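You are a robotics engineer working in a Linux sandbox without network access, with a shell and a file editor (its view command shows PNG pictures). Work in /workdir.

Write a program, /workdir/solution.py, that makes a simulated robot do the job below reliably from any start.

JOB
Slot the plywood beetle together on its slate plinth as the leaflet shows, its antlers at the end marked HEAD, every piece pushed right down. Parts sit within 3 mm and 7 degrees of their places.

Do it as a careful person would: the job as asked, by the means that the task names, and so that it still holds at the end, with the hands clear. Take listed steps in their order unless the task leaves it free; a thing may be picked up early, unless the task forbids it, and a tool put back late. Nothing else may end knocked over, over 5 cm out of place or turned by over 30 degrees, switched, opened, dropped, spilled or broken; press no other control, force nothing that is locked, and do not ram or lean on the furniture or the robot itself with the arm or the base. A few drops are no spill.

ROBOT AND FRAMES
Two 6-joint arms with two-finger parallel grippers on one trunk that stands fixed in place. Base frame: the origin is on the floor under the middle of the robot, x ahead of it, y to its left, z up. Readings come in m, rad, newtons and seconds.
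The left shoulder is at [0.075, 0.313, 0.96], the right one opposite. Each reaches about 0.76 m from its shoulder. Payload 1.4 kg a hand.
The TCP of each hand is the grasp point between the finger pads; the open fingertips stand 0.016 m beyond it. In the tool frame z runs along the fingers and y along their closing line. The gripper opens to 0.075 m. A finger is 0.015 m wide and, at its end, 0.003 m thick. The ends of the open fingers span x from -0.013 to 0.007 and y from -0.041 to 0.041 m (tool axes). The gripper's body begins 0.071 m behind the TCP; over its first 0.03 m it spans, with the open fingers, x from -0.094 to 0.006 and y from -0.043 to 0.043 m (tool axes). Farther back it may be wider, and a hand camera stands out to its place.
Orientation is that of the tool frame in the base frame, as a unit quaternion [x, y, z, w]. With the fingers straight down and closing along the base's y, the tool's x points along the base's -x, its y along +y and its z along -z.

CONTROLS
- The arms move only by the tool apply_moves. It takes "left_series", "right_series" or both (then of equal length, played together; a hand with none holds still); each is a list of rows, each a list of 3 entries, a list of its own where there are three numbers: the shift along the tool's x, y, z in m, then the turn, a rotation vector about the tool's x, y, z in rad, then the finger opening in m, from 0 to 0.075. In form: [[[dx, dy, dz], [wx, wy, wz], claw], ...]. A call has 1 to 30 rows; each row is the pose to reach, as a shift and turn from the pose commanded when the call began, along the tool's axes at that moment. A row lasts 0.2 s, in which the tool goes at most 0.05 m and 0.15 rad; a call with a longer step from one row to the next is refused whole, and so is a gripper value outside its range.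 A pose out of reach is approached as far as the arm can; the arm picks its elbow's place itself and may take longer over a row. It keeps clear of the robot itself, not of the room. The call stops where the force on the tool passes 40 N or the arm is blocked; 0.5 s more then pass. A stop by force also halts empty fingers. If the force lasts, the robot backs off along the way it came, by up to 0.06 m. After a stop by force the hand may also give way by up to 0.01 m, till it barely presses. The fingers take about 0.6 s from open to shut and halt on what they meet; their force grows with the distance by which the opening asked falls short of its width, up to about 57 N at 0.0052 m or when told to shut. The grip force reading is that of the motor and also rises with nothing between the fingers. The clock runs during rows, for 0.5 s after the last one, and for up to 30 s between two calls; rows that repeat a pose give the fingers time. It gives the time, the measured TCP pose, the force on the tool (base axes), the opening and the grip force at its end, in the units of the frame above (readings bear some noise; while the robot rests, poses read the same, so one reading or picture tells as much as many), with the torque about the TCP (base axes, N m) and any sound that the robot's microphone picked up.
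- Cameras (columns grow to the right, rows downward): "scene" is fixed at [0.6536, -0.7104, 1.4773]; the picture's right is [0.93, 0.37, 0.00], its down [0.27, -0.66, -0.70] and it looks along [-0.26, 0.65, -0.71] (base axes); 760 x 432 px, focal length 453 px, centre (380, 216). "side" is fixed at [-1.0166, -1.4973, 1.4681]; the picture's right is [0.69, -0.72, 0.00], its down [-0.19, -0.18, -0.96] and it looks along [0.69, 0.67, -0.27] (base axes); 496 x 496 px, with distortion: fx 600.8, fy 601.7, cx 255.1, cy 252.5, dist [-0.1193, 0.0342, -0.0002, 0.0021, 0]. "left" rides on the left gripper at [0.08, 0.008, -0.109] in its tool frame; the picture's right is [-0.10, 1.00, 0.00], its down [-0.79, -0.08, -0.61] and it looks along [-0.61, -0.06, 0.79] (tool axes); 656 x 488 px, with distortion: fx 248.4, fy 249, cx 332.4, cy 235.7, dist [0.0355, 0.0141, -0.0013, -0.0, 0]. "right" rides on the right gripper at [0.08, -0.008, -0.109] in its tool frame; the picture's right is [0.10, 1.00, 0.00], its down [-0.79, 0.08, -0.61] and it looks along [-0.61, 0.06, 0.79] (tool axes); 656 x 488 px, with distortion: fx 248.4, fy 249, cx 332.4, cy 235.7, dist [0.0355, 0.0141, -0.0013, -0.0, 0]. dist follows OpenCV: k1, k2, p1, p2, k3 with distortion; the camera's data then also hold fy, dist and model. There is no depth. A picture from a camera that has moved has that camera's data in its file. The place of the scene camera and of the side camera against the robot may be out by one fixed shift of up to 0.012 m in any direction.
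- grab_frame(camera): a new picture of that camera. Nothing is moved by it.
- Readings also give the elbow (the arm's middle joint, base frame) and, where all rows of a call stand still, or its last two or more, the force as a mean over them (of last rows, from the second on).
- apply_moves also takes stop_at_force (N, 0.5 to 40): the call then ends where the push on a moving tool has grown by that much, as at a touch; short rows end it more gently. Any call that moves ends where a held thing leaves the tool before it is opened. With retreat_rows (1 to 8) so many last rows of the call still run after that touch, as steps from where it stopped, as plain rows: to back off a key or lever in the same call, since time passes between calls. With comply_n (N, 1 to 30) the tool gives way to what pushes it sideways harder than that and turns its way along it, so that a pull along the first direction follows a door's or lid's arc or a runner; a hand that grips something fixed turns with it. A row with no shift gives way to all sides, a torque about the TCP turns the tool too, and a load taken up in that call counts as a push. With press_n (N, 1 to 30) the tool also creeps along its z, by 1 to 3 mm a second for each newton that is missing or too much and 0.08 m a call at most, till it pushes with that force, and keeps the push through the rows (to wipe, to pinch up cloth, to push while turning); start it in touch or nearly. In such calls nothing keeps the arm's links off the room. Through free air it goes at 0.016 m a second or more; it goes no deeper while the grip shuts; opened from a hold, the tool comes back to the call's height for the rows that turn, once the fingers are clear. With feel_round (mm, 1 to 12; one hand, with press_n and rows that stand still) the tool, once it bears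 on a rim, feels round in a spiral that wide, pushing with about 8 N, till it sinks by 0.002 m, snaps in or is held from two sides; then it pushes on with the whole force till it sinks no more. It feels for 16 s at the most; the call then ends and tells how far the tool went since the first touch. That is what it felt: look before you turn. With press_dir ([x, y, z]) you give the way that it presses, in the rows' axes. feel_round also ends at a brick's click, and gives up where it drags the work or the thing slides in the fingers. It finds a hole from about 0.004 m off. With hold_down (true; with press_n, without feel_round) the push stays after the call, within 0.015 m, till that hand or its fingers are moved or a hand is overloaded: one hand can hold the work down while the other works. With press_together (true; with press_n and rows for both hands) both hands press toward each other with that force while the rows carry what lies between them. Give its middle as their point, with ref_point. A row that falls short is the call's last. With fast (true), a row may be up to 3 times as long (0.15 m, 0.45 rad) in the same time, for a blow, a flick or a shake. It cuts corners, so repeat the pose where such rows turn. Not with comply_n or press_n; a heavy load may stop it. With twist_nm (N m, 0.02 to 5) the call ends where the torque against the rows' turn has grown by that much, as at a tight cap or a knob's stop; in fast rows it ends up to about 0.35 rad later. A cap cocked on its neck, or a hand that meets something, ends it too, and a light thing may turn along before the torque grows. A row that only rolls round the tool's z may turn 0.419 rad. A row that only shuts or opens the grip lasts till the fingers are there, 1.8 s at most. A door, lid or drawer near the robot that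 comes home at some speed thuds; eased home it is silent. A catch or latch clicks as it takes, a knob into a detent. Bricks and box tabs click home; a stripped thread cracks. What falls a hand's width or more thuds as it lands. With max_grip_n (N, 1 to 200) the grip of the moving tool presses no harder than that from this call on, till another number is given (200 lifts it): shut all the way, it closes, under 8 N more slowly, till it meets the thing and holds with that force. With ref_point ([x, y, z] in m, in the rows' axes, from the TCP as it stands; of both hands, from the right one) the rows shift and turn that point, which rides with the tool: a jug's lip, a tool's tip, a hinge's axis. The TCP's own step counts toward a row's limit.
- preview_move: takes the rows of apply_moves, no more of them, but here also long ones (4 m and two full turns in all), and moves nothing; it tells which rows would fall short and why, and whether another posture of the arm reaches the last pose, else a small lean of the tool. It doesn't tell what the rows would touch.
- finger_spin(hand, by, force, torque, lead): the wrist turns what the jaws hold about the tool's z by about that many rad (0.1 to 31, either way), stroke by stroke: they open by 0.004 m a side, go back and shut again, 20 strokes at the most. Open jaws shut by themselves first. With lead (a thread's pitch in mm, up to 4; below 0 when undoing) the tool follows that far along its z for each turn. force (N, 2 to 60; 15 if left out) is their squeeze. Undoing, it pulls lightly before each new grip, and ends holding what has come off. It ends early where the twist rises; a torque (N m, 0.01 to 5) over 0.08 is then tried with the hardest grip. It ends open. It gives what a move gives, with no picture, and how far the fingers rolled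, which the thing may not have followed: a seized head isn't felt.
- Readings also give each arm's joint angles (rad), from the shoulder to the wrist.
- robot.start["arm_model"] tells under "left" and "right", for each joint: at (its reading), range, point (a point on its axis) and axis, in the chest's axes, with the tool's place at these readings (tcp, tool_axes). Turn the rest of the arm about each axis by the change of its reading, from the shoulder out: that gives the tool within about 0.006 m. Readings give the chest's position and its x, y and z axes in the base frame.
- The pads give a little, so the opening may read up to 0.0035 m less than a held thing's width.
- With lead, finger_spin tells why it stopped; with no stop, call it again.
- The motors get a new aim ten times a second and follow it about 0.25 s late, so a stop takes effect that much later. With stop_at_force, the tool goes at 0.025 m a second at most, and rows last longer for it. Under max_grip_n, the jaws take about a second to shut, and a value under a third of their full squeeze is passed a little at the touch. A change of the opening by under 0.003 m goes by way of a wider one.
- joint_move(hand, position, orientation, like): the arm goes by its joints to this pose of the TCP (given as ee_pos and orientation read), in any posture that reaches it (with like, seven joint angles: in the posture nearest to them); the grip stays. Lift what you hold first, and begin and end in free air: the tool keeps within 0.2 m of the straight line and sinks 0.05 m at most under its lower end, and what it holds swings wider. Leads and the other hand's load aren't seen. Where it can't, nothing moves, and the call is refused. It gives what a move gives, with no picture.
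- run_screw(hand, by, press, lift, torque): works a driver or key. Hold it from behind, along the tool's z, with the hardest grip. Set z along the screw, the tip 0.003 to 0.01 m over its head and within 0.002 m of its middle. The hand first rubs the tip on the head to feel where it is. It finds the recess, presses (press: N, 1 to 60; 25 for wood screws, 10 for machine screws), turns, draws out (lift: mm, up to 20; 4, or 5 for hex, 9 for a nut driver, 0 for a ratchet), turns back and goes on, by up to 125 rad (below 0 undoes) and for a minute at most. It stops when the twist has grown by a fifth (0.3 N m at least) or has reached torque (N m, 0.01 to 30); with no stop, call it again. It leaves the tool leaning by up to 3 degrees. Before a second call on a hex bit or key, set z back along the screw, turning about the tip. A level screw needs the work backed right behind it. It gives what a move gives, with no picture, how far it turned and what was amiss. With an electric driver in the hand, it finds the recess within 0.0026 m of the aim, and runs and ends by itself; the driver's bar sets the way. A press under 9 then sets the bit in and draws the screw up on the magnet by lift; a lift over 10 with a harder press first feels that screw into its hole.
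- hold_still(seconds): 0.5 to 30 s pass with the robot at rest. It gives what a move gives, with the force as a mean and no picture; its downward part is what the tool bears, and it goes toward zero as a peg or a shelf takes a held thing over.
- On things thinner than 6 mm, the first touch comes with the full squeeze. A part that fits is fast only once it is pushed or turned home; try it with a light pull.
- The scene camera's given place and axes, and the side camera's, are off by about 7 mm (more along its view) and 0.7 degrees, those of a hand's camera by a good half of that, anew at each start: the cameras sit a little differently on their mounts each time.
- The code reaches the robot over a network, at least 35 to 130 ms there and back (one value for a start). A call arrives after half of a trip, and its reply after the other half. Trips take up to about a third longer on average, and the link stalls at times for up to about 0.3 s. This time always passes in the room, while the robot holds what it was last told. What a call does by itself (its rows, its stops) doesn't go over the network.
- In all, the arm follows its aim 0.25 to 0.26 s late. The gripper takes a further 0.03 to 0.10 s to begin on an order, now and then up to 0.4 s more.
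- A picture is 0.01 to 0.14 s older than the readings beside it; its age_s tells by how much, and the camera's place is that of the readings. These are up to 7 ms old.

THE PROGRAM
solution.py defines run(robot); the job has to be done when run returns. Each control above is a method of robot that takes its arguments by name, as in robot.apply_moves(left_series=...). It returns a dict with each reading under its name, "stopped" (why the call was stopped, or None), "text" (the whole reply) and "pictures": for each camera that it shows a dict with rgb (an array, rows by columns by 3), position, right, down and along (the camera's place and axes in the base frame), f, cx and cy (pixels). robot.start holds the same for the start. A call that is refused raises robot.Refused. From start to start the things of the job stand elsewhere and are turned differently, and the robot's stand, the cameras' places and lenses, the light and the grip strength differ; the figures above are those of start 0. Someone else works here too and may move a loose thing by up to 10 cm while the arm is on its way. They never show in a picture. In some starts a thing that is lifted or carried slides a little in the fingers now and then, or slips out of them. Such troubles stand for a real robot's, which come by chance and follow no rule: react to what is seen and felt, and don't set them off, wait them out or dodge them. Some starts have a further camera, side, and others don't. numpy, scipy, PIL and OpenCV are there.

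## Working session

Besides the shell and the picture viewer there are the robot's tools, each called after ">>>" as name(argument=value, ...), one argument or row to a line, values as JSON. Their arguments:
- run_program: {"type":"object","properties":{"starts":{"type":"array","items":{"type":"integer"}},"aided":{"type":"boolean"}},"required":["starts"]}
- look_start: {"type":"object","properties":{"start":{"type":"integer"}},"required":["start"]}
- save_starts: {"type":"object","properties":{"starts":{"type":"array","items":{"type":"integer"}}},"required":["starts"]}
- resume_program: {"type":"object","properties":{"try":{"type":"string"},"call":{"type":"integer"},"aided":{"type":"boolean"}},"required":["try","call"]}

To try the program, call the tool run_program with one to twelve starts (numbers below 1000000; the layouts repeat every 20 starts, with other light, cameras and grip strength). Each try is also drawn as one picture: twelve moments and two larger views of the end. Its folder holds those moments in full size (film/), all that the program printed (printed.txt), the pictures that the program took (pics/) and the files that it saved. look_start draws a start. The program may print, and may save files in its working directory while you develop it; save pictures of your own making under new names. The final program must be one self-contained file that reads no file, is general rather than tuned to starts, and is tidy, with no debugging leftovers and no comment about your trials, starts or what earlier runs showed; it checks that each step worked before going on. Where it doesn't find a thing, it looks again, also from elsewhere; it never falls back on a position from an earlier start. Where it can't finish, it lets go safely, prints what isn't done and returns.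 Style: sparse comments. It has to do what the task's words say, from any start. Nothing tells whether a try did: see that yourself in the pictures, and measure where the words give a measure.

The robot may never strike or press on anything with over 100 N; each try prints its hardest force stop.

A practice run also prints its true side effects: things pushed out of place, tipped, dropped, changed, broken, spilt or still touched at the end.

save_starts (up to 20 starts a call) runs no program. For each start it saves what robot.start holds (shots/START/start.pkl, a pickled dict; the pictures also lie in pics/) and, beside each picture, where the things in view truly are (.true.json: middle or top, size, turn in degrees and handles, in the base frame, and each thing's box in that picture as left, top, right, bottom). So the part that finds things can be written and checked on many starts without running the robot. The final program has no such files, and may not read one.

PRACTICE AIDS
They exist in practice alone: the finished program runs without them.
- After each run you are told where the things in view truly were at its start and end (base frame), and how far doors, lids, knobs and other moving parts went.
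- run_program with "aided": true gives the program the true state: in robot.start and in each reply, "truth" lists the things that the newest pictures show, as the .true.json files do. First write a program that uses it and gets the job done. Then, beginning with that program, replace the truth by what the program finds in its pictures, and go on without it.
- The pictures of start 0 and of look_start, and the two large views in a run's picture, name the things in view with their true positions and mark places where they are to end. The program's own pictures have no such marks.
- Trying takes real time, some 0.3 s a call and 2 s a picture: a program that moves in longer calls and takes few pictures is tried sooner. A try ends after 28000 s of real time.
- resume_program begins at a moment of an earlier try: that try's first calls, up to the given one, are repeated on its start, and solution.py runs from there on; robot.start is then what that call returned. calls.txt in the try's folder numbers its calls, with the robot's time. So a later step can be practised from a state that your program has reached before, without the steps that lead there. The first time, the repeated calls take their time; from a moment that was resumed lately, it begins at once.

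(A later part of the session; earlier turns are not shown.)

```bash
cd /workdir/runs/011_start23; head -60 log.txt
```

```text
  72 ===== leg arch right cost 0.4 lean 0 tilt -12 [11.9  0.  46.5]
  88 LOOK 1 r above leg arch 0.60/1574
  90 grasp miss [ 4.4 -1.7 -2.8  1.8  1.7  1. ]
  92 grasp miss [ 2.9 -0.6 -2.2 -2.4  4.3  1.6]
  94 grasp miss [ 3.  -0.6 -2.1 -2.2  4.3  1.7]
 103 LOOK 2 r shut 0.59/1512
 107 width 0.0055
 125 LOOK 3 r entry 0.52/1517 held 0.43/120 [-0.8  0.1  0.5  2.8 38.8  4.2]
 131 LOOK 4 r hover 0.53/1496 held 0.36/121 [-0.9  0.2  1.3  2.5 45.5  3.9]
 131 hover [ -1.6   2.5  11.8 -90.4   9.    3.3]
 133 hover [ -1.9   0.8  15.6 -99.5   3.2  -1.3]
 136 hover [  -2.9   -0.4   16.2 -102.6    7.4    0.8]
 139 hover [ -2.5   2.1  11.8 -98.9   4.   -1.8]
 145 touch [ -1.8   1.8  10.8 -96.3   1.8  -2.3] [0.5 1.2 4.5]
 148 drag [ -2.9   4.2  10.3 -76.6   4.2   6. ] [-3.8 -2.   1.9]
 149 drag [ -1.3   3.2  10.2 -93.1  11.   15. ] [ 7.4 12.3 -0.1]
 153 drag [  -1.1    5.     9.5 -110.6   17.4   30. ] [4.4 7.7 0. ]
 156 drag [  -0.1    6.7    9.5 -132.6   13.9   25.2] [ 3.8 10.  -0.8]
 161 down 0 [-7.   4.5 10.4  8.2 20.5 -2.6] [ -8.8 -10.7   2. ]
 165 down 1 [ -6.1   1.6   9.4   4.6  25.1 -12.5] [ 1.4 -2.   5.2]
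 169 down 2 [ -4.9  -8.8   8.6 -11.4  40.2 -13.4] [ 1.7 -0.4  6.5]
 171 LOOK 5 r down 0.55/1475 held 0.39/120 [-0.6  0.3  1.8  4.1 47.6  3.6]
 171 seen [ -6.1  -7.6   9.9  -9.9  46.  -16.5]
 181 LOOK 6 r hover 0.57/1467 held 0.40/123 [-0.7  0.3  1.9  4.1 48.2  2.8]
 181 hover [ -3.6   0.7  12.9 -97.2   2.4 -10.9]
 183 hover [  -2.2    1.6   12.7 -100.5    6.2    1.5]
 185 hover [ -2.4   3.1  13.8 -97.9   0.4  -3.7]
 188 hover [  -3.4   -0.1   15.6 -105.1    6.7   -1.5]
 193 touch [  -2.3    1.2   11.9 -105.7    3.7   -4.1] [-4.  -4.3  4.2]
 197 drag [ -3.5   5.4  11.5 -70.7  12.7   7.3] [-5.5 -5.3  0.3]
 200 drag [ -2.2   4.1  11.9 -94.6  18.4   9.9] [3.7 7.9 1.9]
 203 drag [ -5.   12.6  11.1 -97.1  26.   18.1] [-0.5  1.6  0.8]
 205 drag [ -5.2  22.   11.2 -94.   26.1   7.8] [ 2.6  4.4 -0.1]
 211 down 0 [-6.4 12.4 10.2 24.9 21.8 -8.5] [-5.6 -6.6  1.7]
 215 down 1 [ -6.8   5.    9.5  16.   25.6 -12.1] [-7.  -9.5  4.5]
 221 down 2 [ -6.6   3.3   9.7  17.   28.6 -14.3] [7.4 3.  9.4]
 223 LOOK 7 r down 0.55/1435 held 0.38/124 [-0.8  0.3  1.7  5.5 48.   2.7]
 223 seen [ -8.5   5.9  10.1  19.4  29.6 -15. ]
 233 LOOK 8 r hover 0.57/1497 held 0.42/125 [-0.9  0.4  1.6  6.6 48.2  2.2]
 233 hover [ -0.9   1.9  13.2 -97.2  -0.8  -1.4]
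 236 hover [  -3.5   -1.3   14.2 -108.8    8.5   -1.5]
 238 hover [ -1.4   2.   14.  -97.4   0.1  -3. ]
 241 hover [  -4.9    0.1   14.7 -107.8    6.4   -5.3]
 249 touch [  -3.2    1.2   11.6 -101.3    4.1   -4.6] [4.4 4.1 4.8]
 253 drag [ -4.1   4.8  11.2 -78.1   7.6   7.6] [-4.3 -4.7  1.4]
 256 drag [ -2.5   4.2  10.6 -94.9  21.7  10. ] [-4.1 -1.4  0.7]
 259 drag [ -3.6  12.1  10.7 -91.2  18.7  23.3] [3.8 5.9 1.1]
 263 drag [  -5.3   18.9   10.9 -100.4   24.1    3.2] [4.1 5.9 0.7]
 268 down 0 [-7.5 10.5 10.2 20.1 19.5 -5.7] [-5.6 -8.6  1.5]
 271 down 1 [-7.8  5.3  9.9  9.9 22.5 -5.1] [5.5 1.4 5.6]
 276 down 2 [-7.1  3.3  9.7 11.8 27.1 -1.3] [-2.5 -8.2  5.7]
 278 LOOK 9 r down 0.55/1433 held 0.39/129 [-0.9  0.4  1.6  7.  48.4  2.7]
 278 seen [-9.8  5.3 10.5 11.2 29.4 -2.2]
 287 LOOK 10 r hover 0.57/1506 held 0.43/132 [-0.9  0.4  1.6  7.3 49.   3. ]
 287 hover [  0.1   1.7  12.3 -92.2  -1.7   0.5]
 290 hover [  -3.8    3.3   12.8 -101.3   -1.3   -6.9]
 293 hover [  -1.8    1.5   15.2 -101.3   -0.2   -4.7]
 297 hover [  -3.6    0.5   15.9 -104.5    2.5   -4.3]
 304 touch [  -2.1    1.3   11.5 -104.8    3.3   -4.1] [1.8 0.8 5.7]
 306 drag [ -4.5   5.3  10.9 -74.5  11.9   6. ] [-6.7 -5.8  0.5]
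```

```bash
cd /workdir; ls; wc -l src/*.py dev/*.py; cat src/a_base.py src/b_solid.py src/c_view.py src/d_chain.py
```

```text
dev
pics
runs
shots
solution.py
src
start0
    61 src/a_base.py
    63 src/b_solid.py
   158 src/c_view.py
    76 src/d_chain.py
   136 src/e_kit.py
   153 src/f_belief.py
   148 src/g_hand.py
   146 src/h_scene.py
   198 src/i_plan.py
   174 src/j_skill.py
    48 dev/ba.py
    20 dev/c1.py
    38 dev/c10.py
    23 dev/c11.py
    18 dev/c12.py
     8 dev/c2.py
    14 dev/c3.py
     4 dev/c4.py
    12 dev/c5.py
    18 dev/c6.py
    27 dev/c7.py
    38 dev/c8.py
    21 dev/c9.py
     7 dev/d1.py
    27 dev/d2.py
    20 dev/e1.py
    46 dev/eng.py
    12 dev/geo.py
    31 dev/kin0.py
    36 dev/lib.py
    38 dev/mot0.py
    60 dev/mot1.py
    41 dev/mot2.py
    63 dev/shapes.py
    22 dev/t1.py
     7 dev/t2.py
    36 dev/t3.py
    15 dev/t4.py
    17 dev/t5.py
    50 dev/t6.py
    11 dev/t7.py
    11 dev/t8.py
    11 dev/t9.py
    35 dev/vw.py
  2198 total
from collections import namedtuple
from copy import copy
from functools import cache
from itertools import permutations

import cv2
import numpy as np
from scipy.linalg import block_diag
from scipy.spatial.transform import Rotation

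DEG = np.pi / 180
MM = 1e-3
X, Y, Z = np.eye(3)


def turn(vector):
    return cv2.Rodrigues(np.asarray(vector, float))[0]


def rotvec(R):
    return Rotation.from_matrix(R).as_rotvec()


def frame(R=None, p=(0, 0, 0)):
    T = np.eye(4)
    if R is not None:
        T[:3, :3] = R
    T[:3, 3] = p
    return T


def inv(T):
    return frame(T[:3, :3].T, -T[:3, :3].T @ T[:3, 3])


def carry(T, points):
    return np.asarray(points) @ T[:3, :3].T + T[:3, 3]


def twist(v):
    return frame(turn(v[3:]), v[:3])


def untwist(T):
    return np.r_[T[:3, 3], rotvec(T[:3, :3])]


def shifted(T, d):
    return frame(T[:3, :3], T[:3, 3] + d)


def adjoint(T):
    A = np.zeros((6, 6))
    A[:3, :3] = A[3:, 3:] = T[:3, :3]
    x, y, z = T[:3, 3]
    A[:3, 3:] = np.array([[0, -z, y], [z, 0, -x], [-y, x, 0]]) @ T[:3, :3]
    return A


def spread(mm, degrees):
    return np.r_[np.broadcast_to(mm, 3) * MM, np.broadcast_to(degrees, 3) * DEG]
class Solid:
    """Flat faces with a colour each, and the edges between them."""

    def __init__(self):
        self.faces, self.normal, self.colour, self.edges = [], [], [], []

    def face(self, corners, normal, colour):
        self.faces.append(np.asarray(corners, float))
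        self.normal.append(normal)
        self.colour.append(colour)
        return len(self.faces) - 1

    def prism(self, outline, axis, lo, hi, colour, rim=None):
        outline = np.asarray(outline, float)
        nxt = np.roll(outline, -1, 0)
        sense = np.sign((outline[:, 0] * nxt[:, 1] - outline[:, 1] * nxt[:, 0]).sum())
        a, b = (np.insert(outline, axis, h, 1) * MM for h in (lo, hi))
        first = self.face(a, -np.eye(3)[axis], colour)
        self.face(b, np.eye(3)[axis], colour)
        n = len(outline)
        for i in range(n):
            j = (i + 1) % n
            d = sense * (outline[j] - outline[i])
            normal = np.insert([d[1], -d[0]], axis, 0) / np.hypot(*d)
            side = self.face([a[i], a[j], b[j], b[i]], normal, rim or colour)
            self.edges += [(a[i], a[j], side, first), (b[i], b[j], side, first + 1),
                           (a[j], b[j], side, first + 2 + j)]
        return self

    def box(self, xs, ys, zs, colour, side=None):
        return self.prism(rectangle(xs, ys), 2, *zs, colour, side)

    def loft(self, rings, colour):
        rings = np.asarray(rings, float) * MM
        middle, n, first = rings.mean((0, 1)), rings.shape[1], len(self.faces)
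        quads = [[a[i], a[(i + 1) % n], b[(i + 1) % n], b[i]] for a, b in zip(rings, rings[1:]) for i in range(n)]
        for quad in quads + [rings[0], rings[-1]]:
            normal = np.cross(quad[2] - quad[0], quad[3] - quad[1])
            self.face(quad, normal * np.sign(normal @ (np.mean(quad, 0) - middle)) / np.linalg.norm(normal), colour)
        for k, quad in enumerate(quads):
            self.edges.append((quad[1], quad[2], first + k, first + k - k % n + (k + 1) % n))
            if k < n:
                self.edges.append((quad[0], quad[1], first + k, first + len(quads)))
        return self

    def patch(self, outline, axis, at, sign, colour):
        corners = np.insert(np.asarray(outline, float), axis, at + 0.02 * sign, 1) * MM
        k = self.face(corners, sign * np.eye(3)[axis], colour)
        self.edges += [(a, b, k, k) for a, b in zip(corners, np.roll(corners, -1, 0))]
        return self

    def done(self):
        self.normal = np.array(self.normal, float)
        self.colour = np.array(self.colour, float)
        self.anchor = np.array([f[0] for f in self.faces])
        self.corners = np.vstack(self.faces)
        self.first = np.cumsum([0] + [len(f) for f in self.faces])
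        self.a, self.b, self.f0, self.f1 = (np.array(c) for c in zip(*self.edges))
        return self


def rectangle(xs, ys):
    return [(xs[0], ys[0]), (xs[1], ys[0]), (xs[1], ys[1]), (xs[0], ys[1])]
NEAR = 0.015
GAMMA = 2.2


class View:
    """A picture with its camera; all geometry is done in an ideal pinhole image."""

    def __init__(self, picture):
        self.picture = picture
        self.light = cv2.GaussianBlur((picture["rgb"].astype(np.float32) / 255) ** GAMMA, (0, 0), 0.5)
        self.h, self.w = self.light.shape[:2]
        self.dist = np.array(picture.get("dist", np.zeros(5)), float)
        self.f = picture["f"] * (1 + 2.5 * max(self.dist[0], 0))
        self.c = np.array([picture["cx"], picture["cy"]])
        axes = np.array([picture[k] for k in ("right", "down", "along")]).T
        self.told = frame(Rotation.from_matrix(axes).as_matrix(), picture["position"])
        self.pose = self.told

    def project(self, points):
        return self.f * points[..., :2] / points[..., 2:] + self.c

    def pixel(self, uv):
        x, y = np.moveaxis((uv - self.c) / self.f, -1, 0)
        k1, k2, p1, p2, k3 = self.dist
        r = x * x + y * y
        s = 1 + r * (k1 + r * (k2 + r * k3))
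        u = self.picture["f"] * (x * s + 2 * p1 * x * y + p2 * (r + 2 * x * x))
        v = self.picture.get("fy", self.picture["f"]) * (y * s + p1 * (r + 2 * y * y) + 2 * p2 * x * y)
        return np.stack([u, v], -1) + self.c

    def inside(self, uv, margin=2):
        px = self.pixel(uv)
        near = (np.abs(uv - self.c) < (self.w * 0.7, self.h * 0.7)).all(-1)
        return near & (px > margin).all(-1) & (px < (self.w - 1 - margin, self.h - 1 - margin)).all(-1)

    def sample(self, uv):
        px = self.pixel(uv).astype(np.float32)
        return cv2.remap(self.light, px, None, cv2.INTER_CUBIC, borderMode=cv2.BORDER_REPLICATE).clip(0)

    def render(self, bodies):
        """Face number and inverse depth of every pixel, and the colour of every face."""
        ids = np.zeros((self.h, self.w), np.int32)
        near = np.zeros((self.h, self.w), np.float32)
        xs = ((np.arange(self.w) - self.c[0]) / self.f).astype(np.float32)
        ys = ((np.arange(self.h) - self.c[1]) / self.f).astype(np.float32)
        colours, starts = [np.full((1, 3), np.nan)], [1]
        to_camera = inv(self.pose)
        for body in bodies:
            s, T = body.solid, to_camera @ body.pose
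            normal = s.normal @ T[:3, :3].T
            offset = (normal * carry(T, s.anchor)).sum(1)
            corners = carry(T, s.corners)
            for k in np.flatnonzero(offset < -1e-6):
                poly = clip_near(corners[s.first[k]:s.first[k + 1]])
                if poly is None:
                    continue
                uv = self.project(poly)
                u0, v0 = np.maximum(uv.min(0), 0).astype(int)
                u1, v1 = np.minimum(uv.max(0) + 2, (self.w, self.h)).astype(int)
                if u1 <= u0 or v1 <= v0:
                    continue
                mask = np.zeros((v1 - v0, u1 - u0), np.uint8)
                cv2.fillPoly(mask, [np.round((uv - (u0, v0)) * 16).astype(np.int32)], 1, shift=4)
                n = (normal[k] / offset[k]).astype(np.float32)
                w = n[0] * xs[u0:u1] + (n[1] * ys[v0:v1, None] + n[2])
                w = np.clip(w, 1 / poly[:, 2].max(), 1 / poly[:, 2].min())
                hit = (mask > 0) & (w > near[v0:v1, u0:u1])
                near[v0:v1, u0:u1][hit] = w[hit]
                ids[v0:v1, u0:u1][hit] = starts[-1] + k
            colours.append(s.colour * (0.78 + 0.22 * s.normal @ body.pose[2, :3])[:, None])
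            starts.append(starts[-1] + len(s.faces))
        return ids, near, np.vstack(colours), starts

    def edge_points(self, bodies, wanted, step=4.0):
        """Points on the visible edges of the wanted bodies, with the colour step expected there."""
        ids, near, colours, starts = self.render(bodies)
        tone = np.log(colours + 12)
        rows = []
        for index, body in enumerate(bodies):
            if body not in wanted:
                continue
            s, T = body.solid, inv(self.pose) @ body.pose
            front = ((s.normal @ T[:3, :3].T) * carry(T, s.anchor)).sum(1) < 0
            a, b = carry(T, s.a), carry(T, s.b)
            size = np.linalg.norm(b - a, axis=1) * self.f / np.maximum((a[:, 2] + b[:, 2]) / 2, 0.06)
            count = np.where((front[s.f0] | front[s.f1]) & (size > 2.5), np.clip(size // step, 1, 120), 0).astype(int)
            e = np.repeat(np.arange(len(count)), count)
            t = (np.arange(len(e)) - np.repeat(np.cumsum(count) - count, count) + 0.75) / (count[e] + 0.5)
            P = a[e] + t[:, None] * (b - a)[e]
            keep = P[:, 2] > 2 * NEAR
            e, t, P = e[keep], t[keep], P[keep]
            uv = self.project(P)
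            d = (b - a)[e]
            along = d[:, :2] - P[:, :2] * d[:, 2:] / P[:, 2:]
            length = np.linalg.norm(along, axis=1) + 1e-12
            normal = along[:, ::-1] * (1, -1) / length[:, None]
            keep = self.inside(uv, 4) & (uv > 3).all(1) & (uv < (self.w - 4, self.h - 4)).all(1)
            keep &= length * self.f / P[:, 2] > 2.5
            e, t, P, uv, normal = e[keep], t[keep], P[keep], uv[keep], normal[keep]
            side, own, clear = [], False, True
            for sign in (-1.6, 1.6):
                u, v = np.round(uv + sign * normal).astype(int).T
                k = ids[v, u]
                mine = (k == starts[index] + s.f0[e]) | (k == starts[index] + s.f1[e])
                same = (k >= starts[index]) & (k < starts[index + 1])
                slack = np.where(same, 0.008, 0.003)
                own, clear = own | mine, clear & (mine | (near[v, u] * (P[:, 2] - slack) < 1))
                side.append(k)
            jump = tone[side[1]] - tone[side[0]]
            keep = own & clear & (side[0] != side[1]) & ~(np.linalg.norm(jump, axis=1) < 0.16)
            local = s.a[e] + t[:, None] * (s.b - s.a)[e]
            rows.append([c[keep] for c in (np.full(len(e), index), local, uv, normal, jump, e, t)])
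        return [np.concatenate(c) for c in zip(*rows)]

    def candidates(self, uv, normal, jump, reach, scale=1.0):
        """Up to five picture edges along each normal: their offsets and how well they match."""
        n = int(reach / scale) + 5
        s = np.arange(-n, n + 1) * scale
        line = uv[:, None] + s[:, None] * normal[:, None]
        across = normal[:, None, ::-1] * (1.2, -1.2)
        profile = sum(self.sample(line + k * across) for k in (-1, 0, 1)) / 3
        tone = np.log(255 * profile ** (1 / GAMMA) + 12)
        slope = tone[:, 2:] - tone[:, :-2]
        slope -= 0.4 * slope.mean(2, keepdims=True)
        known = np.isfinite(jump[:, 0])
        want = np.nan_to_num(jump - 0.4 * jump.mean(1, keepdims=True))
        strength = np.linalg.norm(want, axis=1)
        size = np.linalg.norm(slope, axis=2) + 1e-6
        agree = np.einsum("nsc,nc->ns", slope, want) / size / (strength[:, None] + 1e-6)
        agree = np.where(known[:, None], agree.clip(0) ** 2, 0.4)
        score = size * agree * self.inside(line[:, 1:-1])
        peak = np.zeros_like(score)
        peak[:, 3:-3] = score[:, 3:-3] * (score[:, 3:-3] >= score[:, 2:-4]) * (score[:, 3:-3] > score[:, 4:-2])
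        k = np.argsort(-peak, 1)[:, :5]
        row = np.arange(len(k))[:, None]
        value = peak[row, k]
        k = k.clip(3, score.shape[1] - 4)
        rise = profile[:, 2:] - profile[:, :-2]
        g = np.stack([(rise[row, k + j] * rise[row, k]).sum(-1) for j in range(-3, 4)], -1)
        top = 1 + g[..., 1:6].argmax(-1)[..., None]
        lo, mid, hi = (np.take_along_axis(g, top + j, -1)[..., 0] for j in (-1, 0, 1))
        fine = (0.5 * (hi - lo) / np.maximum(2 * mid - lo - hi, 1e-6)).clip(-1, 1)
        offset = (k + top[..., 0] - 3 + fine + 1 - n) * scale
        level = 0.10 + 0.15 * np.where(known, strength, 0.4)[:, None]
        return offset, value ** 2 / (value ** 2 + level ** 2)


def clip_near(poly):
    ahead = poly[:, 2] > NEAR
    if ahead.all() or not ahead.any():
        return poly if ahead.all() else None
    out = []
    for a, b in zip(poly, np.roll(poly, -1, 0)):
        if a[2] > NEAR:
            out.append(a)
        if (a[2] > NEAR) != (b[2] > NEAR):
            out.append(a + (b - a) * (NEAR - a[2]) / (b[2] - a[2]))
    return np.array(out)
def spin(axis, angle):
    T = np.zeros(np.shape(angle) + (4, 4))
    i, j = (axis + 1) % 3, (axis + 2) % 3
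    T[..., axis, axis] = T[..., 3, 3] = 1
    T[..., i, i] = T[..., j, j] = np.cos(angle)
    T[..., j, i] = np.sin(angle)
    T[..., i, j] = -np.sin(angle)
    return T


class Chain:
    """Closed-form kinematics of one arm: azimuth, three pitches, wrist yaw and roll."""

    AXES = (2, 1, 1, 1, 2, 0)

    def __init__(self, start, side):
        model = start["arm_model"][side]
        self.real = [i for i, axis in enumerate(model["axis"]) if np.any(axis)]
        chest = frame(np.array(start["chest axes"]).T, start["chest position"])
        point = carry(chest, model["point"])[self.real]
        axis = (np.array(model["axis"]) @ chest[:3, :3].T)[self.real]
        tool = chest @ frame(Rotation.from_matrix(np.array(model["tool_axes"]).T).as_matrix(), model["tcp"])
        wrist = point[5] + axis[5] * ((point[4] - point[5]) @ axis[5])
        self.upper, self.fore, self.link = np.linalg.norm(np.diff([*point[1:4], wrist], axis=0), axis=1)
        self.root = np.r_[point[0, :2], point[1, 2]]
        self.out = np.linalg.norm(point[1] - self.root)
        self.wrist = carry(inv(tool), wrist)
        self.tool = frame(np.array([-Z, Y, X]).T) @ frame(p=-self.wrist)
        self.steps = [self.root, self.out * X, self.upper * X, self.fore * X, self.link * X, 0 * X]
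        self.sign = np.ones(6)
        home = self.solve(tool)[0]
        own = [T[:3, k] for T, k in zip(self.frames(home), self.AXES)]
        self.sign = np.sign((own * axis).sum(1))
        self.zero = home - self.sign * np.array(model["at"])[self.real]
        self.limits = np.sort(self.zero[:, None] + self.sign[:, None] * np.array(model["range"])[self.real], 1)
        self.limits[2, 0] = max(self.limits[2, 0], 0.03)

    def frames(self, q):
        T, out = np.eye(4), []
        for k, (step, axis) in enumerate(zip(self.steps, self.AXES)):
            T = T @ frame(p=step) @ spin(axis, q[..., k])
            out.append(T)
        return out

    def pose(self, q):
        return self.frames(q)[-1] @ self.tool

    def solve(self, T):
        """Joint angles for tool poses, and how far inside the arm's stretch they lie."""
        wrist = T[..., :3, :3] @ self.wrist + T[..., :3, 3] - self.root
        azimuth = np.arctan2(wrist[..., 1], wrist[..., 0])
        R = (spin(2, -azimuth) @ T)[..., :3, :3]
        pitch = np.arctan2(-R[..., 2, 2], R[..., 0, 2])
        yaw = np.arcsin(R[..., 1, 2].clip(-1, 1))
        roll = np.arctan2(R[..., 1, 0], R[..., 1, 1])
        r = np.hypot(wrist[..., 0], wrist[..., 1]) - self.out - self.link * np.cos(pitch)
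        h = wrist[..., 2] + self.link * np.sin(pitch)
        a, b, d = self.upper, self.fore, np.hypot(r, h)
        elbow = np.arccos(((d * d - a * a - b * b) / (2 * a * b)).clip(-1, 1))
        shoulder = np.arctan2(-h, r) - np.arctan2(b * np.sin(elbow), a + b * np.cos(elbow))
        return np.stack([azimuth, shoulder, elbow, pitch - shoulder - elbow, yaw, roll], -1), a + b - d

    def slack(self, q):
        return np.minimum(q - self.limits[:, 0], self.limits[:, 1] - q).min(-1)

    def jacobian(self, q):
        frames = self.frames(q)
        tip = (frames[-1] @ self.tool)[:3, 3]
        return np.array([np.r_[np.cross(T[:3, k], tip - T[:3, 3]), T[:3, k]] for T, k in zip(frames, self.AXES)]).T

    def load(self, q):
        """Rough gravity torque on each joint."""
        frames = self.frames(q)
        masses = ((1, 0.13, 1.4), (2, 0.12, 1.0), (4, 0, 0.8), (5, 0.08, 0.8))
        return np.array([sum(9.81 * kg * np.cross(Z, carry(frames[i], along * X) - T[:3, 3]) @ T[:3, axis]
                             for i, along, kg in masses if i >= j) for j, (T, axis) in enumerate(zip(frames, self.AXES))])
```

```bash
cd /workdir; cat src/e_kit.py src/f_belief.py
```

```text
# The kit, in mm. A piece's frame: x along it, y through the sheet, z up from its lower edge.
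SLOT, CHAMFER, HALF = 3.3, 1.6, 3
BENCH_HEIGHT = 0.74
FIELD = 40
PLINTH_TOP, HOLE_DEPTH, BOARD_TOP = 12, 9, 6
LEG_STATIONS = (-70, -14, 70)
BENCH, BURNT, BIRCH, GRIPPER = (165, 170, 160), (95, 62, 40), (225, 195, 140), (55, 50, 48)
SLATE, HOLE, BOARD = (128, 125, 130), (15, 15, 18), (190, 150, 95)


def slot(x, mouth, floor):
    lip = mouth + np.sign(floor - mouth) * CHAMFER
    half = [(SLOT, floor), (SLOT, lip), (SLOT + CHAMFER, mouth)]
    return [(x - u, z) for u, z in half[::-1]] + [(x + u, z) for u, z in half]


def mirrored(half):
    return half + [(-x, z) for x, z in half[::-1] if x]


def dome(a, b, notch=()):
    arc = [(a * np.cos(t), 8 + b * np.sin(t)) for t in np.arange(8) * np.pi / 16]
    if notch:
        arc = [p for p in arc if p[0] > notch[0][0] + 1] + notch + [p for p in arc if p[0] < notch[-1][0] - 1]
    return mirrored(slot(0, 0, 12)[3:] + [(a - 3, 0)] + arc + [(0, 8 + b)])


def spine_outline():
    mouths = (44, 46, 52, 55, 62, 64, 62, 55, 46)
    below = [p for x in LEG_STATIONS for p in slot(x, 0, 10)]
    above = [p for i, mouth in enumerate(mouths) for p in slot(28 * i - 112, mouth, 34)]
    return [(-108, 0)] + below + [(104, 0), (126, 22), (124, 40)] + above[::-1] + [(-126, 36), (-124, 14)]


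class Kind:
    def __init__(self, outline, colour, spots=(), symmetric=True):
        self.outline, self.symmetric = np.array(outline, float), symmetric
        self.height = self.outline[:, 1].max()
        solid = Solid().prism(outline, 1, -HALF, HALF, colour, BURNT)
        ring = np.exp(0.2j * np.pi * np.arange(10))
        for x, z, radius, tint in spots:
            for sign in (-1, 1):
                solid.patch(np.c_[x + radius * ring.real, z + radius * ring.imag], 1, sign * HALF, sign, tint)
        self.solid = solid.done()
        self.length = np.ptp(self.outline[:, 0])
        mask = np.zeros((2 * (70 + 2 * FIELD), 2 * (260 + 2 * FIELD)), np.uint8)
        cv2.fillPoly(mask, [np.round(32 * (self.outline + (130 + FIELD, FIELD))).astype(np.int32)], 1, shift=4)
        self.field = (cv2.distanceTransform(1 - mask, cv2.DIST_L2, 5) - cv2.distanceTransform(mask, cv2.DIST_L2, 5)) / 2
        rim = np.vstack([np.linspace(a, b, int(np.linalg.norm(b - a) / 4) + 1, endpoint=False)
                         for a, b in zip(self.outline, np.roll(self.outline, -1, 0))])
        self.rim = np.vstack([np.insert(rim, 1, y, 1) for y in (-HALF, HALF)]) * MM

    def outside(self, x, z):
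        """Signed distance from the outline, in mm."""
        i = np.clip(2 * (z + FIELD) + 0.5, 0, self.field.shape[0] - 1).astype(int)
        j = np.clip(2 * (x + 130 + FIELD) + 0.5, 0, self.field.shape[1] - 1).astype(int)
        return self.field[i, j]

    def distance(self, points):
        x, y, z = points.T / MM
        a, b = self.outside(x, z), np.abs(y) - HALF
        return (np.hypot(a.clip(0), b.clip(0)) + np.maximum(a, b).clip(None, 0)) * MM


KINDS = {
    "leg arch": Kind(mirrored([(24, 30), (46, 40), (55, 12), (55, 1.6), (56.6, 0), (65.4, 0), (67, 1.6), (67, 12),
                               (54, 57), (22, 50)] + slot(0, 50, 40)[:2:-1]), (62, 44, 32)),
    "spine": Kind(spine_outline(), BIRCH, symmetric=False),
    "large rib": Kind(dome(52, 48, slot(27, 45.8, 32)[:2:-1] + slot(27, 51.3, 32)[2::-1]), (200, 60, 35)),
    "middle rib": Kind(dome(40, 39), (225, 135, 35)),
    "neck shield": Kind(dome(36, 37), (58, 48, 40)),
    "tail rib": Kind(dome(26, 30), (60, 105, 185)),
    "antlers": Kind(mirrored(slot(0, 0, 12)[3:] + [(16, 0), (20, 16), (33, 28), (37, 46), (29, 62), (17, 69), (26, 52),
                                                   (18, 49), (25, 42), (21, 34), (12, 36)]), BIRCH),
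    "head piece": Kind(dome(24, 30), (85, 140, 60), [(x, 24, 5.5, (225, 220, 205)) for x in (-11, 11)]),
    "wing case": Kind(mirrored(slot(0, 0, 12)[3:] + slot(28, 0, 12) + [(48, 0), (47, 22), (36, 38), (16, 46)]),
                      (200, 55, 30), [(x, z, 4.7, (45, 25, 20)) for x, z in mirrored([(29, 23), (9.6, 34), (0, 21)])]),
    "name plate": Kind(mirrored([(33.4, 0), (35, 1.6), (35, 34), (31, 38)]), BIRCH),
}

# Each rack: the size of its board, and per groove the piece, its middle and the length of the rails.
RACKS = [
    ((270, 262), [("leg arch", x, 54, 145) for x in (-110, -40, 30)] + [("spine", 105, -1, 200)]
     + [("name plate", -110, -81, 75)] + [("wing case", x, -81, 90) for x in (-40, 30)]),
    ((270, 235), [("middle rib", x, -52.5, 80) for x in (-110, -55)] + [("large rib", x, -52.5, 80) for x in (0, 55, 110)]
     + [(name, x, 67.5, 56) for name, x in (("head piece", -85), ("tail rib", -20), ("neck shield", 45), ("antlers", 110))]),
]


def seat(x, y, z, across):
    return frame(turn(Z * np.pi / 2 * across), np.array([x, y, PLINTH_TOP - HOLE_DEPTH + z]) * MM)


# The leaflet's steps: every piece with its seat on the plinth, whose HEAD end is at -x.
STEPS = [
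    [("leg arch", seat(x, 0, 0, True)) for x in LEG_STATIONS],
    [("spine", seat(0, 0, 30, False))],
    [("large rib", seat(x, 0, 52, True)) for x in (0, 28, 56)],
    [("middle rib", seat(x, 0, 52, True)) for x in (-28, 84)],
    [("neck shield", seat(-56, 0, 52, True)), ("tail rib", seat(112, 0, 52, True))],
    [("antlers", seat(-112, 0, 52, True)), ("head piece", seat(-84, 0, 52, True))],
    [("wing case", seat(28, y, 72, False)) for y in (-27, 27)],
    [("name plate", seat(28, -71, 0, False))],
]
PLINTH_SIZE = (260, 170)
HOLES = [(x, y, 7, 13.2) for x in LEG_STATIONS for y in (-61, 61)] + [(28, -71, 71, 7)]


def centred(x, y, length, width):
    return (x - length / 2, x + length / 2), (y - width / 2, y + width / 2)


def plinth_solid():
    solid = Solid().box(*centred(0, 0, *PLINTH_SIZE), (0, PLINTH_TOP), SLATE, (95, 92, 97))
    for hole in HOLES:
        solid.patch(rectangle(*centred(*hole)), 2, PLINTH_TOP, 1, HOLE)
    return solid.done()


def rack_solid(size, grooves):
    solid = Solid().box(*centred(0, 0, *size), (0, BOARD_TOP), BOARD, (150, 115, 70))
    for _, x, y, length in grooves:
        for side in (-6.7, 6.7):
            solid.box(*centred(x + side, y, 6, length), (BOARD_TOP, BOARD_TOP + 10.3), (205, 170, 115), (165, 130, 80))
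    return solid.done()


# Sections of a finger along the tool's z: its thickness and its extent in x.
FINGER = np.array([(16, 3.1, 5.9, -4.4), (4, 4, 7.4, -15.7), (-16, 5.4, 10, -28.7), (-58, 16.6, 15.4, -54.9),
                   (-70, 16, 17, -69)])


def finger_solid(side, pad=0.0):
    rings = [[(a + pad, 0, z), (a + pad, side * (t + pad), z), (b - pad, side * (t + pad), z), (b - pad, 0, z)]
             for z, t, a, b in FINGER + np.outer(np.arange(len(FINGER)) == 0, (pad, 0, 0, 0))]
    return Solid().loft(rings, GRIPPER).done()
class Node:
    """A frame that rides on another one; the belief holds how far it is off its nominal place."""

    def __init__(self, belief, parent, local, sd, solid=None, name=""):
        self.belief, self.solid, self.name = belief, solid, name
        self.at = belief.grow(np.ones(6))
        belief.nodes.append(self)
        self.put(parent, local, sd)

    def put(self, parent, local, sd, pose=None):
        self.parent, self.local = parent, local
        off = 0 if pose is None else untwist(inv(parent.pose @ local) @ pose)
        self.belief.reset(self.at, sd, off)

    def loosen(self, sd):
        self.belief.P[self.at, self.at] += np.diag(sd ** 2)

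    @property
    def off(self):
        return self.belief.x[self.at]

    @property
    def sd(self):
        return np.sqrt(np.diag(self.belief.P)[self.at])

    def support(self):
        return self.parent.pose @ self.local, self.parent.motion.copy()

    def refresh(self):
        nominal, self.motion = self.support()
        self.pose = nominal @ twist(self.off)
        self.motion[:, self.at] += adjoint(frame(nominal[:3, :3], self.pose[:3, 3]))


class Room:
    parent, pose = None, np.eye(4)

    def __init__(self, size):
        self.motion = np.zeros((6, size))


class Belief:
    """One Gaussian over the errors of the arms and of all poses, updated by matching edges."""

    SIZE = 200

    def __init__(self):
        self.x, self.P = np.zeros(self.SIZE), np.zeros((self.SIZE, self.SIZE))
        self.room, self.nodes, self.used = Room(self.SIZE), [], 0
        self.rng = np.random.default_rng(0)

    def grow(self, sd, mean=0):
        at = slice(self.used, self.used + len(sd))
        self.used = at.stop
        self.x[at], self.P[at, at] = mean, np.diag(np.square(sd))
        return at

    def reset(self, at, sd, mean=0):
        self.P[at], self.P[:, at] = 0, 0
        self.x[at], self.P[at, at] = mean, np.diag(sd ** 2)
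        self.refresh()

    def fade(self, at, keep, sd):
        self.x[at] *= keep
        self.P[at] *= keep
        self.P[:, at] *= keep
        self.P[at, at] += np.diag((1 - keep ** 2) * sd ** 2)

    def refresh(self, x=None):
        if x is not None:
            self.x = x.copy()
        done, todo = {self.room}, self.nodes
        while todo:
            for node in todo:
                if node.parent in done:
                    node.refresh()
                    done.add(node)
            todo = [node for node in todo if node not in done]

    def supposing(self, camera, body, pose):
        """The likeliest state in which the camera sees the body as if it stood at this pose."""
        A = adjoint(inv(body.pose)) @ (body.motion - camera.motion)
        S = A @ self.P @ A.T + np.diag(spread((1, 1, 30), (8, 8, 0.5)) ** 2)
        return self.x + self.P @ A.T @ np.linalg.solve(S, untwist(inv(body.pose) @ pose))

    def draw(self, scale=1.0):
        values, vectors = np.linalg.eigh(self.P)
        return self.x + scale * vectors @ (np.sqrt(values.clip(0)) * self.rng.normal(size=self.SIZE))

    def match(self, view, camera, bodies, wanted, start=None, blur=10.0):
        """Fit the state to one picture, without taking the result over."""
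        prior, result = self.x, Match(self.x, self.P)
        x = prior if start is None else start
        for _ in range(5):
            self.refresh(x)
            view.pose = camera.pose
            index, local, uv, normal, jump = view.edge_points(bodies, wanted)[:5]
            if len(index) < 12:
                break
            seen, first, group = np.unique(index, return_index=True, return_inverse=True)
            seen = [bodies[i] for i in seen]
            world = np.vstack([carry(b.pose, p) for b, p in zip(seen, np.split(local, first[1:]))])
            P = carry(inv(view.pose), world)
            g = view.f / P[:, 2:] * np.c_[normal, -(normal * P[:, :2]).sum(1) / P[:, 2]] @ view.pose[:3, :3].T
            rows = np.c_[g, np.cross(world, g)]
            outer = rows[:, :, None] * rows[:, None, :]
            A = np.vstack([b.motion - camera.motion for b in seen])
            PA = self.P @ A.T
            S = A @ PA + block_diag(*[adjoint(b.pose) * EDGE_BIAS ** 2 @ adjoint(b.pose).T for b in seen])
            own = np.array([S[k:k + 6, k:k + 6] for k in range(0, len(S), 6)])
            width = np.clip(1.3 * np.sqrt((outer * own[group]).sum((1, 2)) + 0.5), 0.7, blur)
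            blur = width.max()
            offset, quality = view.candidates(uv, normal, jump, 2 * blur + 2, 2.0 if blur > 5 else 1.0)
            y0, y = A @ (prior - x), np.zeros(len(S))
            for shrink in (1, 1, 0.8, 0.8, 0.65, 0.5, 0.5, 0.4, 0.4, 0.4):
                s = np.maximum(width * shrink, 0.65)
                miss = offset - (rows * y.reshape(-1, 6)[group]).sum(1)[:, None]
                w = quality * np.exp(-0.5 * (miss / s[:, None]) ** 2)
                w /= w.sum(1, keepdims=True) + 0.3
                trust = 1 / (0.25 + 1.0 * s * s)
                H = block_diag(*np.add.reduceat(outer * (trust * w.sum(1))[:, None, None], first))
                b = np.add.reduceat(rows * (trust * (w * offset).sum(1))[:, None], first).ravel()
                gain = np.eye(len(S)) + H @ S
                pull = np.linalg.solve(gain, b - H @ y0)
                y = y0 + S @ pull
            x = prior + PA @ pull
            if blur < 1.8:
                hits = np.add.reduceat(w.sum(1), first)
                result = Match(x, self.P - PA @ np.linalg.solve(gain, H) @ PA.T, pull @ S @ pull,
                               dict(zip(seen, zip(hits, np.bincount(group)))))
                break
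            blur = max(0.45 * blur, 1.5)
        self.refresh(prior)
        return result

    def accept(self, match):
        self.P = (match.P + match.P.T) / 2
        self.refresh(match.x)


class Match:
    def __init__(self, x, P, strain=0.0, edges=None):
        self.x, self.P, self.edges = x, P, edges or {}
        self.score = sum(hits - 0.28 * count for hits, count in self.edges.values()) - strain / 2

    def count(self, *bodies):
        return sum(self.edges.get(body, (0, 0))[1] for body in bodies)

    def share(self, *bodies):
        return sum(self.edges.get(body, (0, 0))[0] for body in bodies) / max(self.count(*bodies), 1)


EDGE_BIAS = spread(0.12, 0.08)
```

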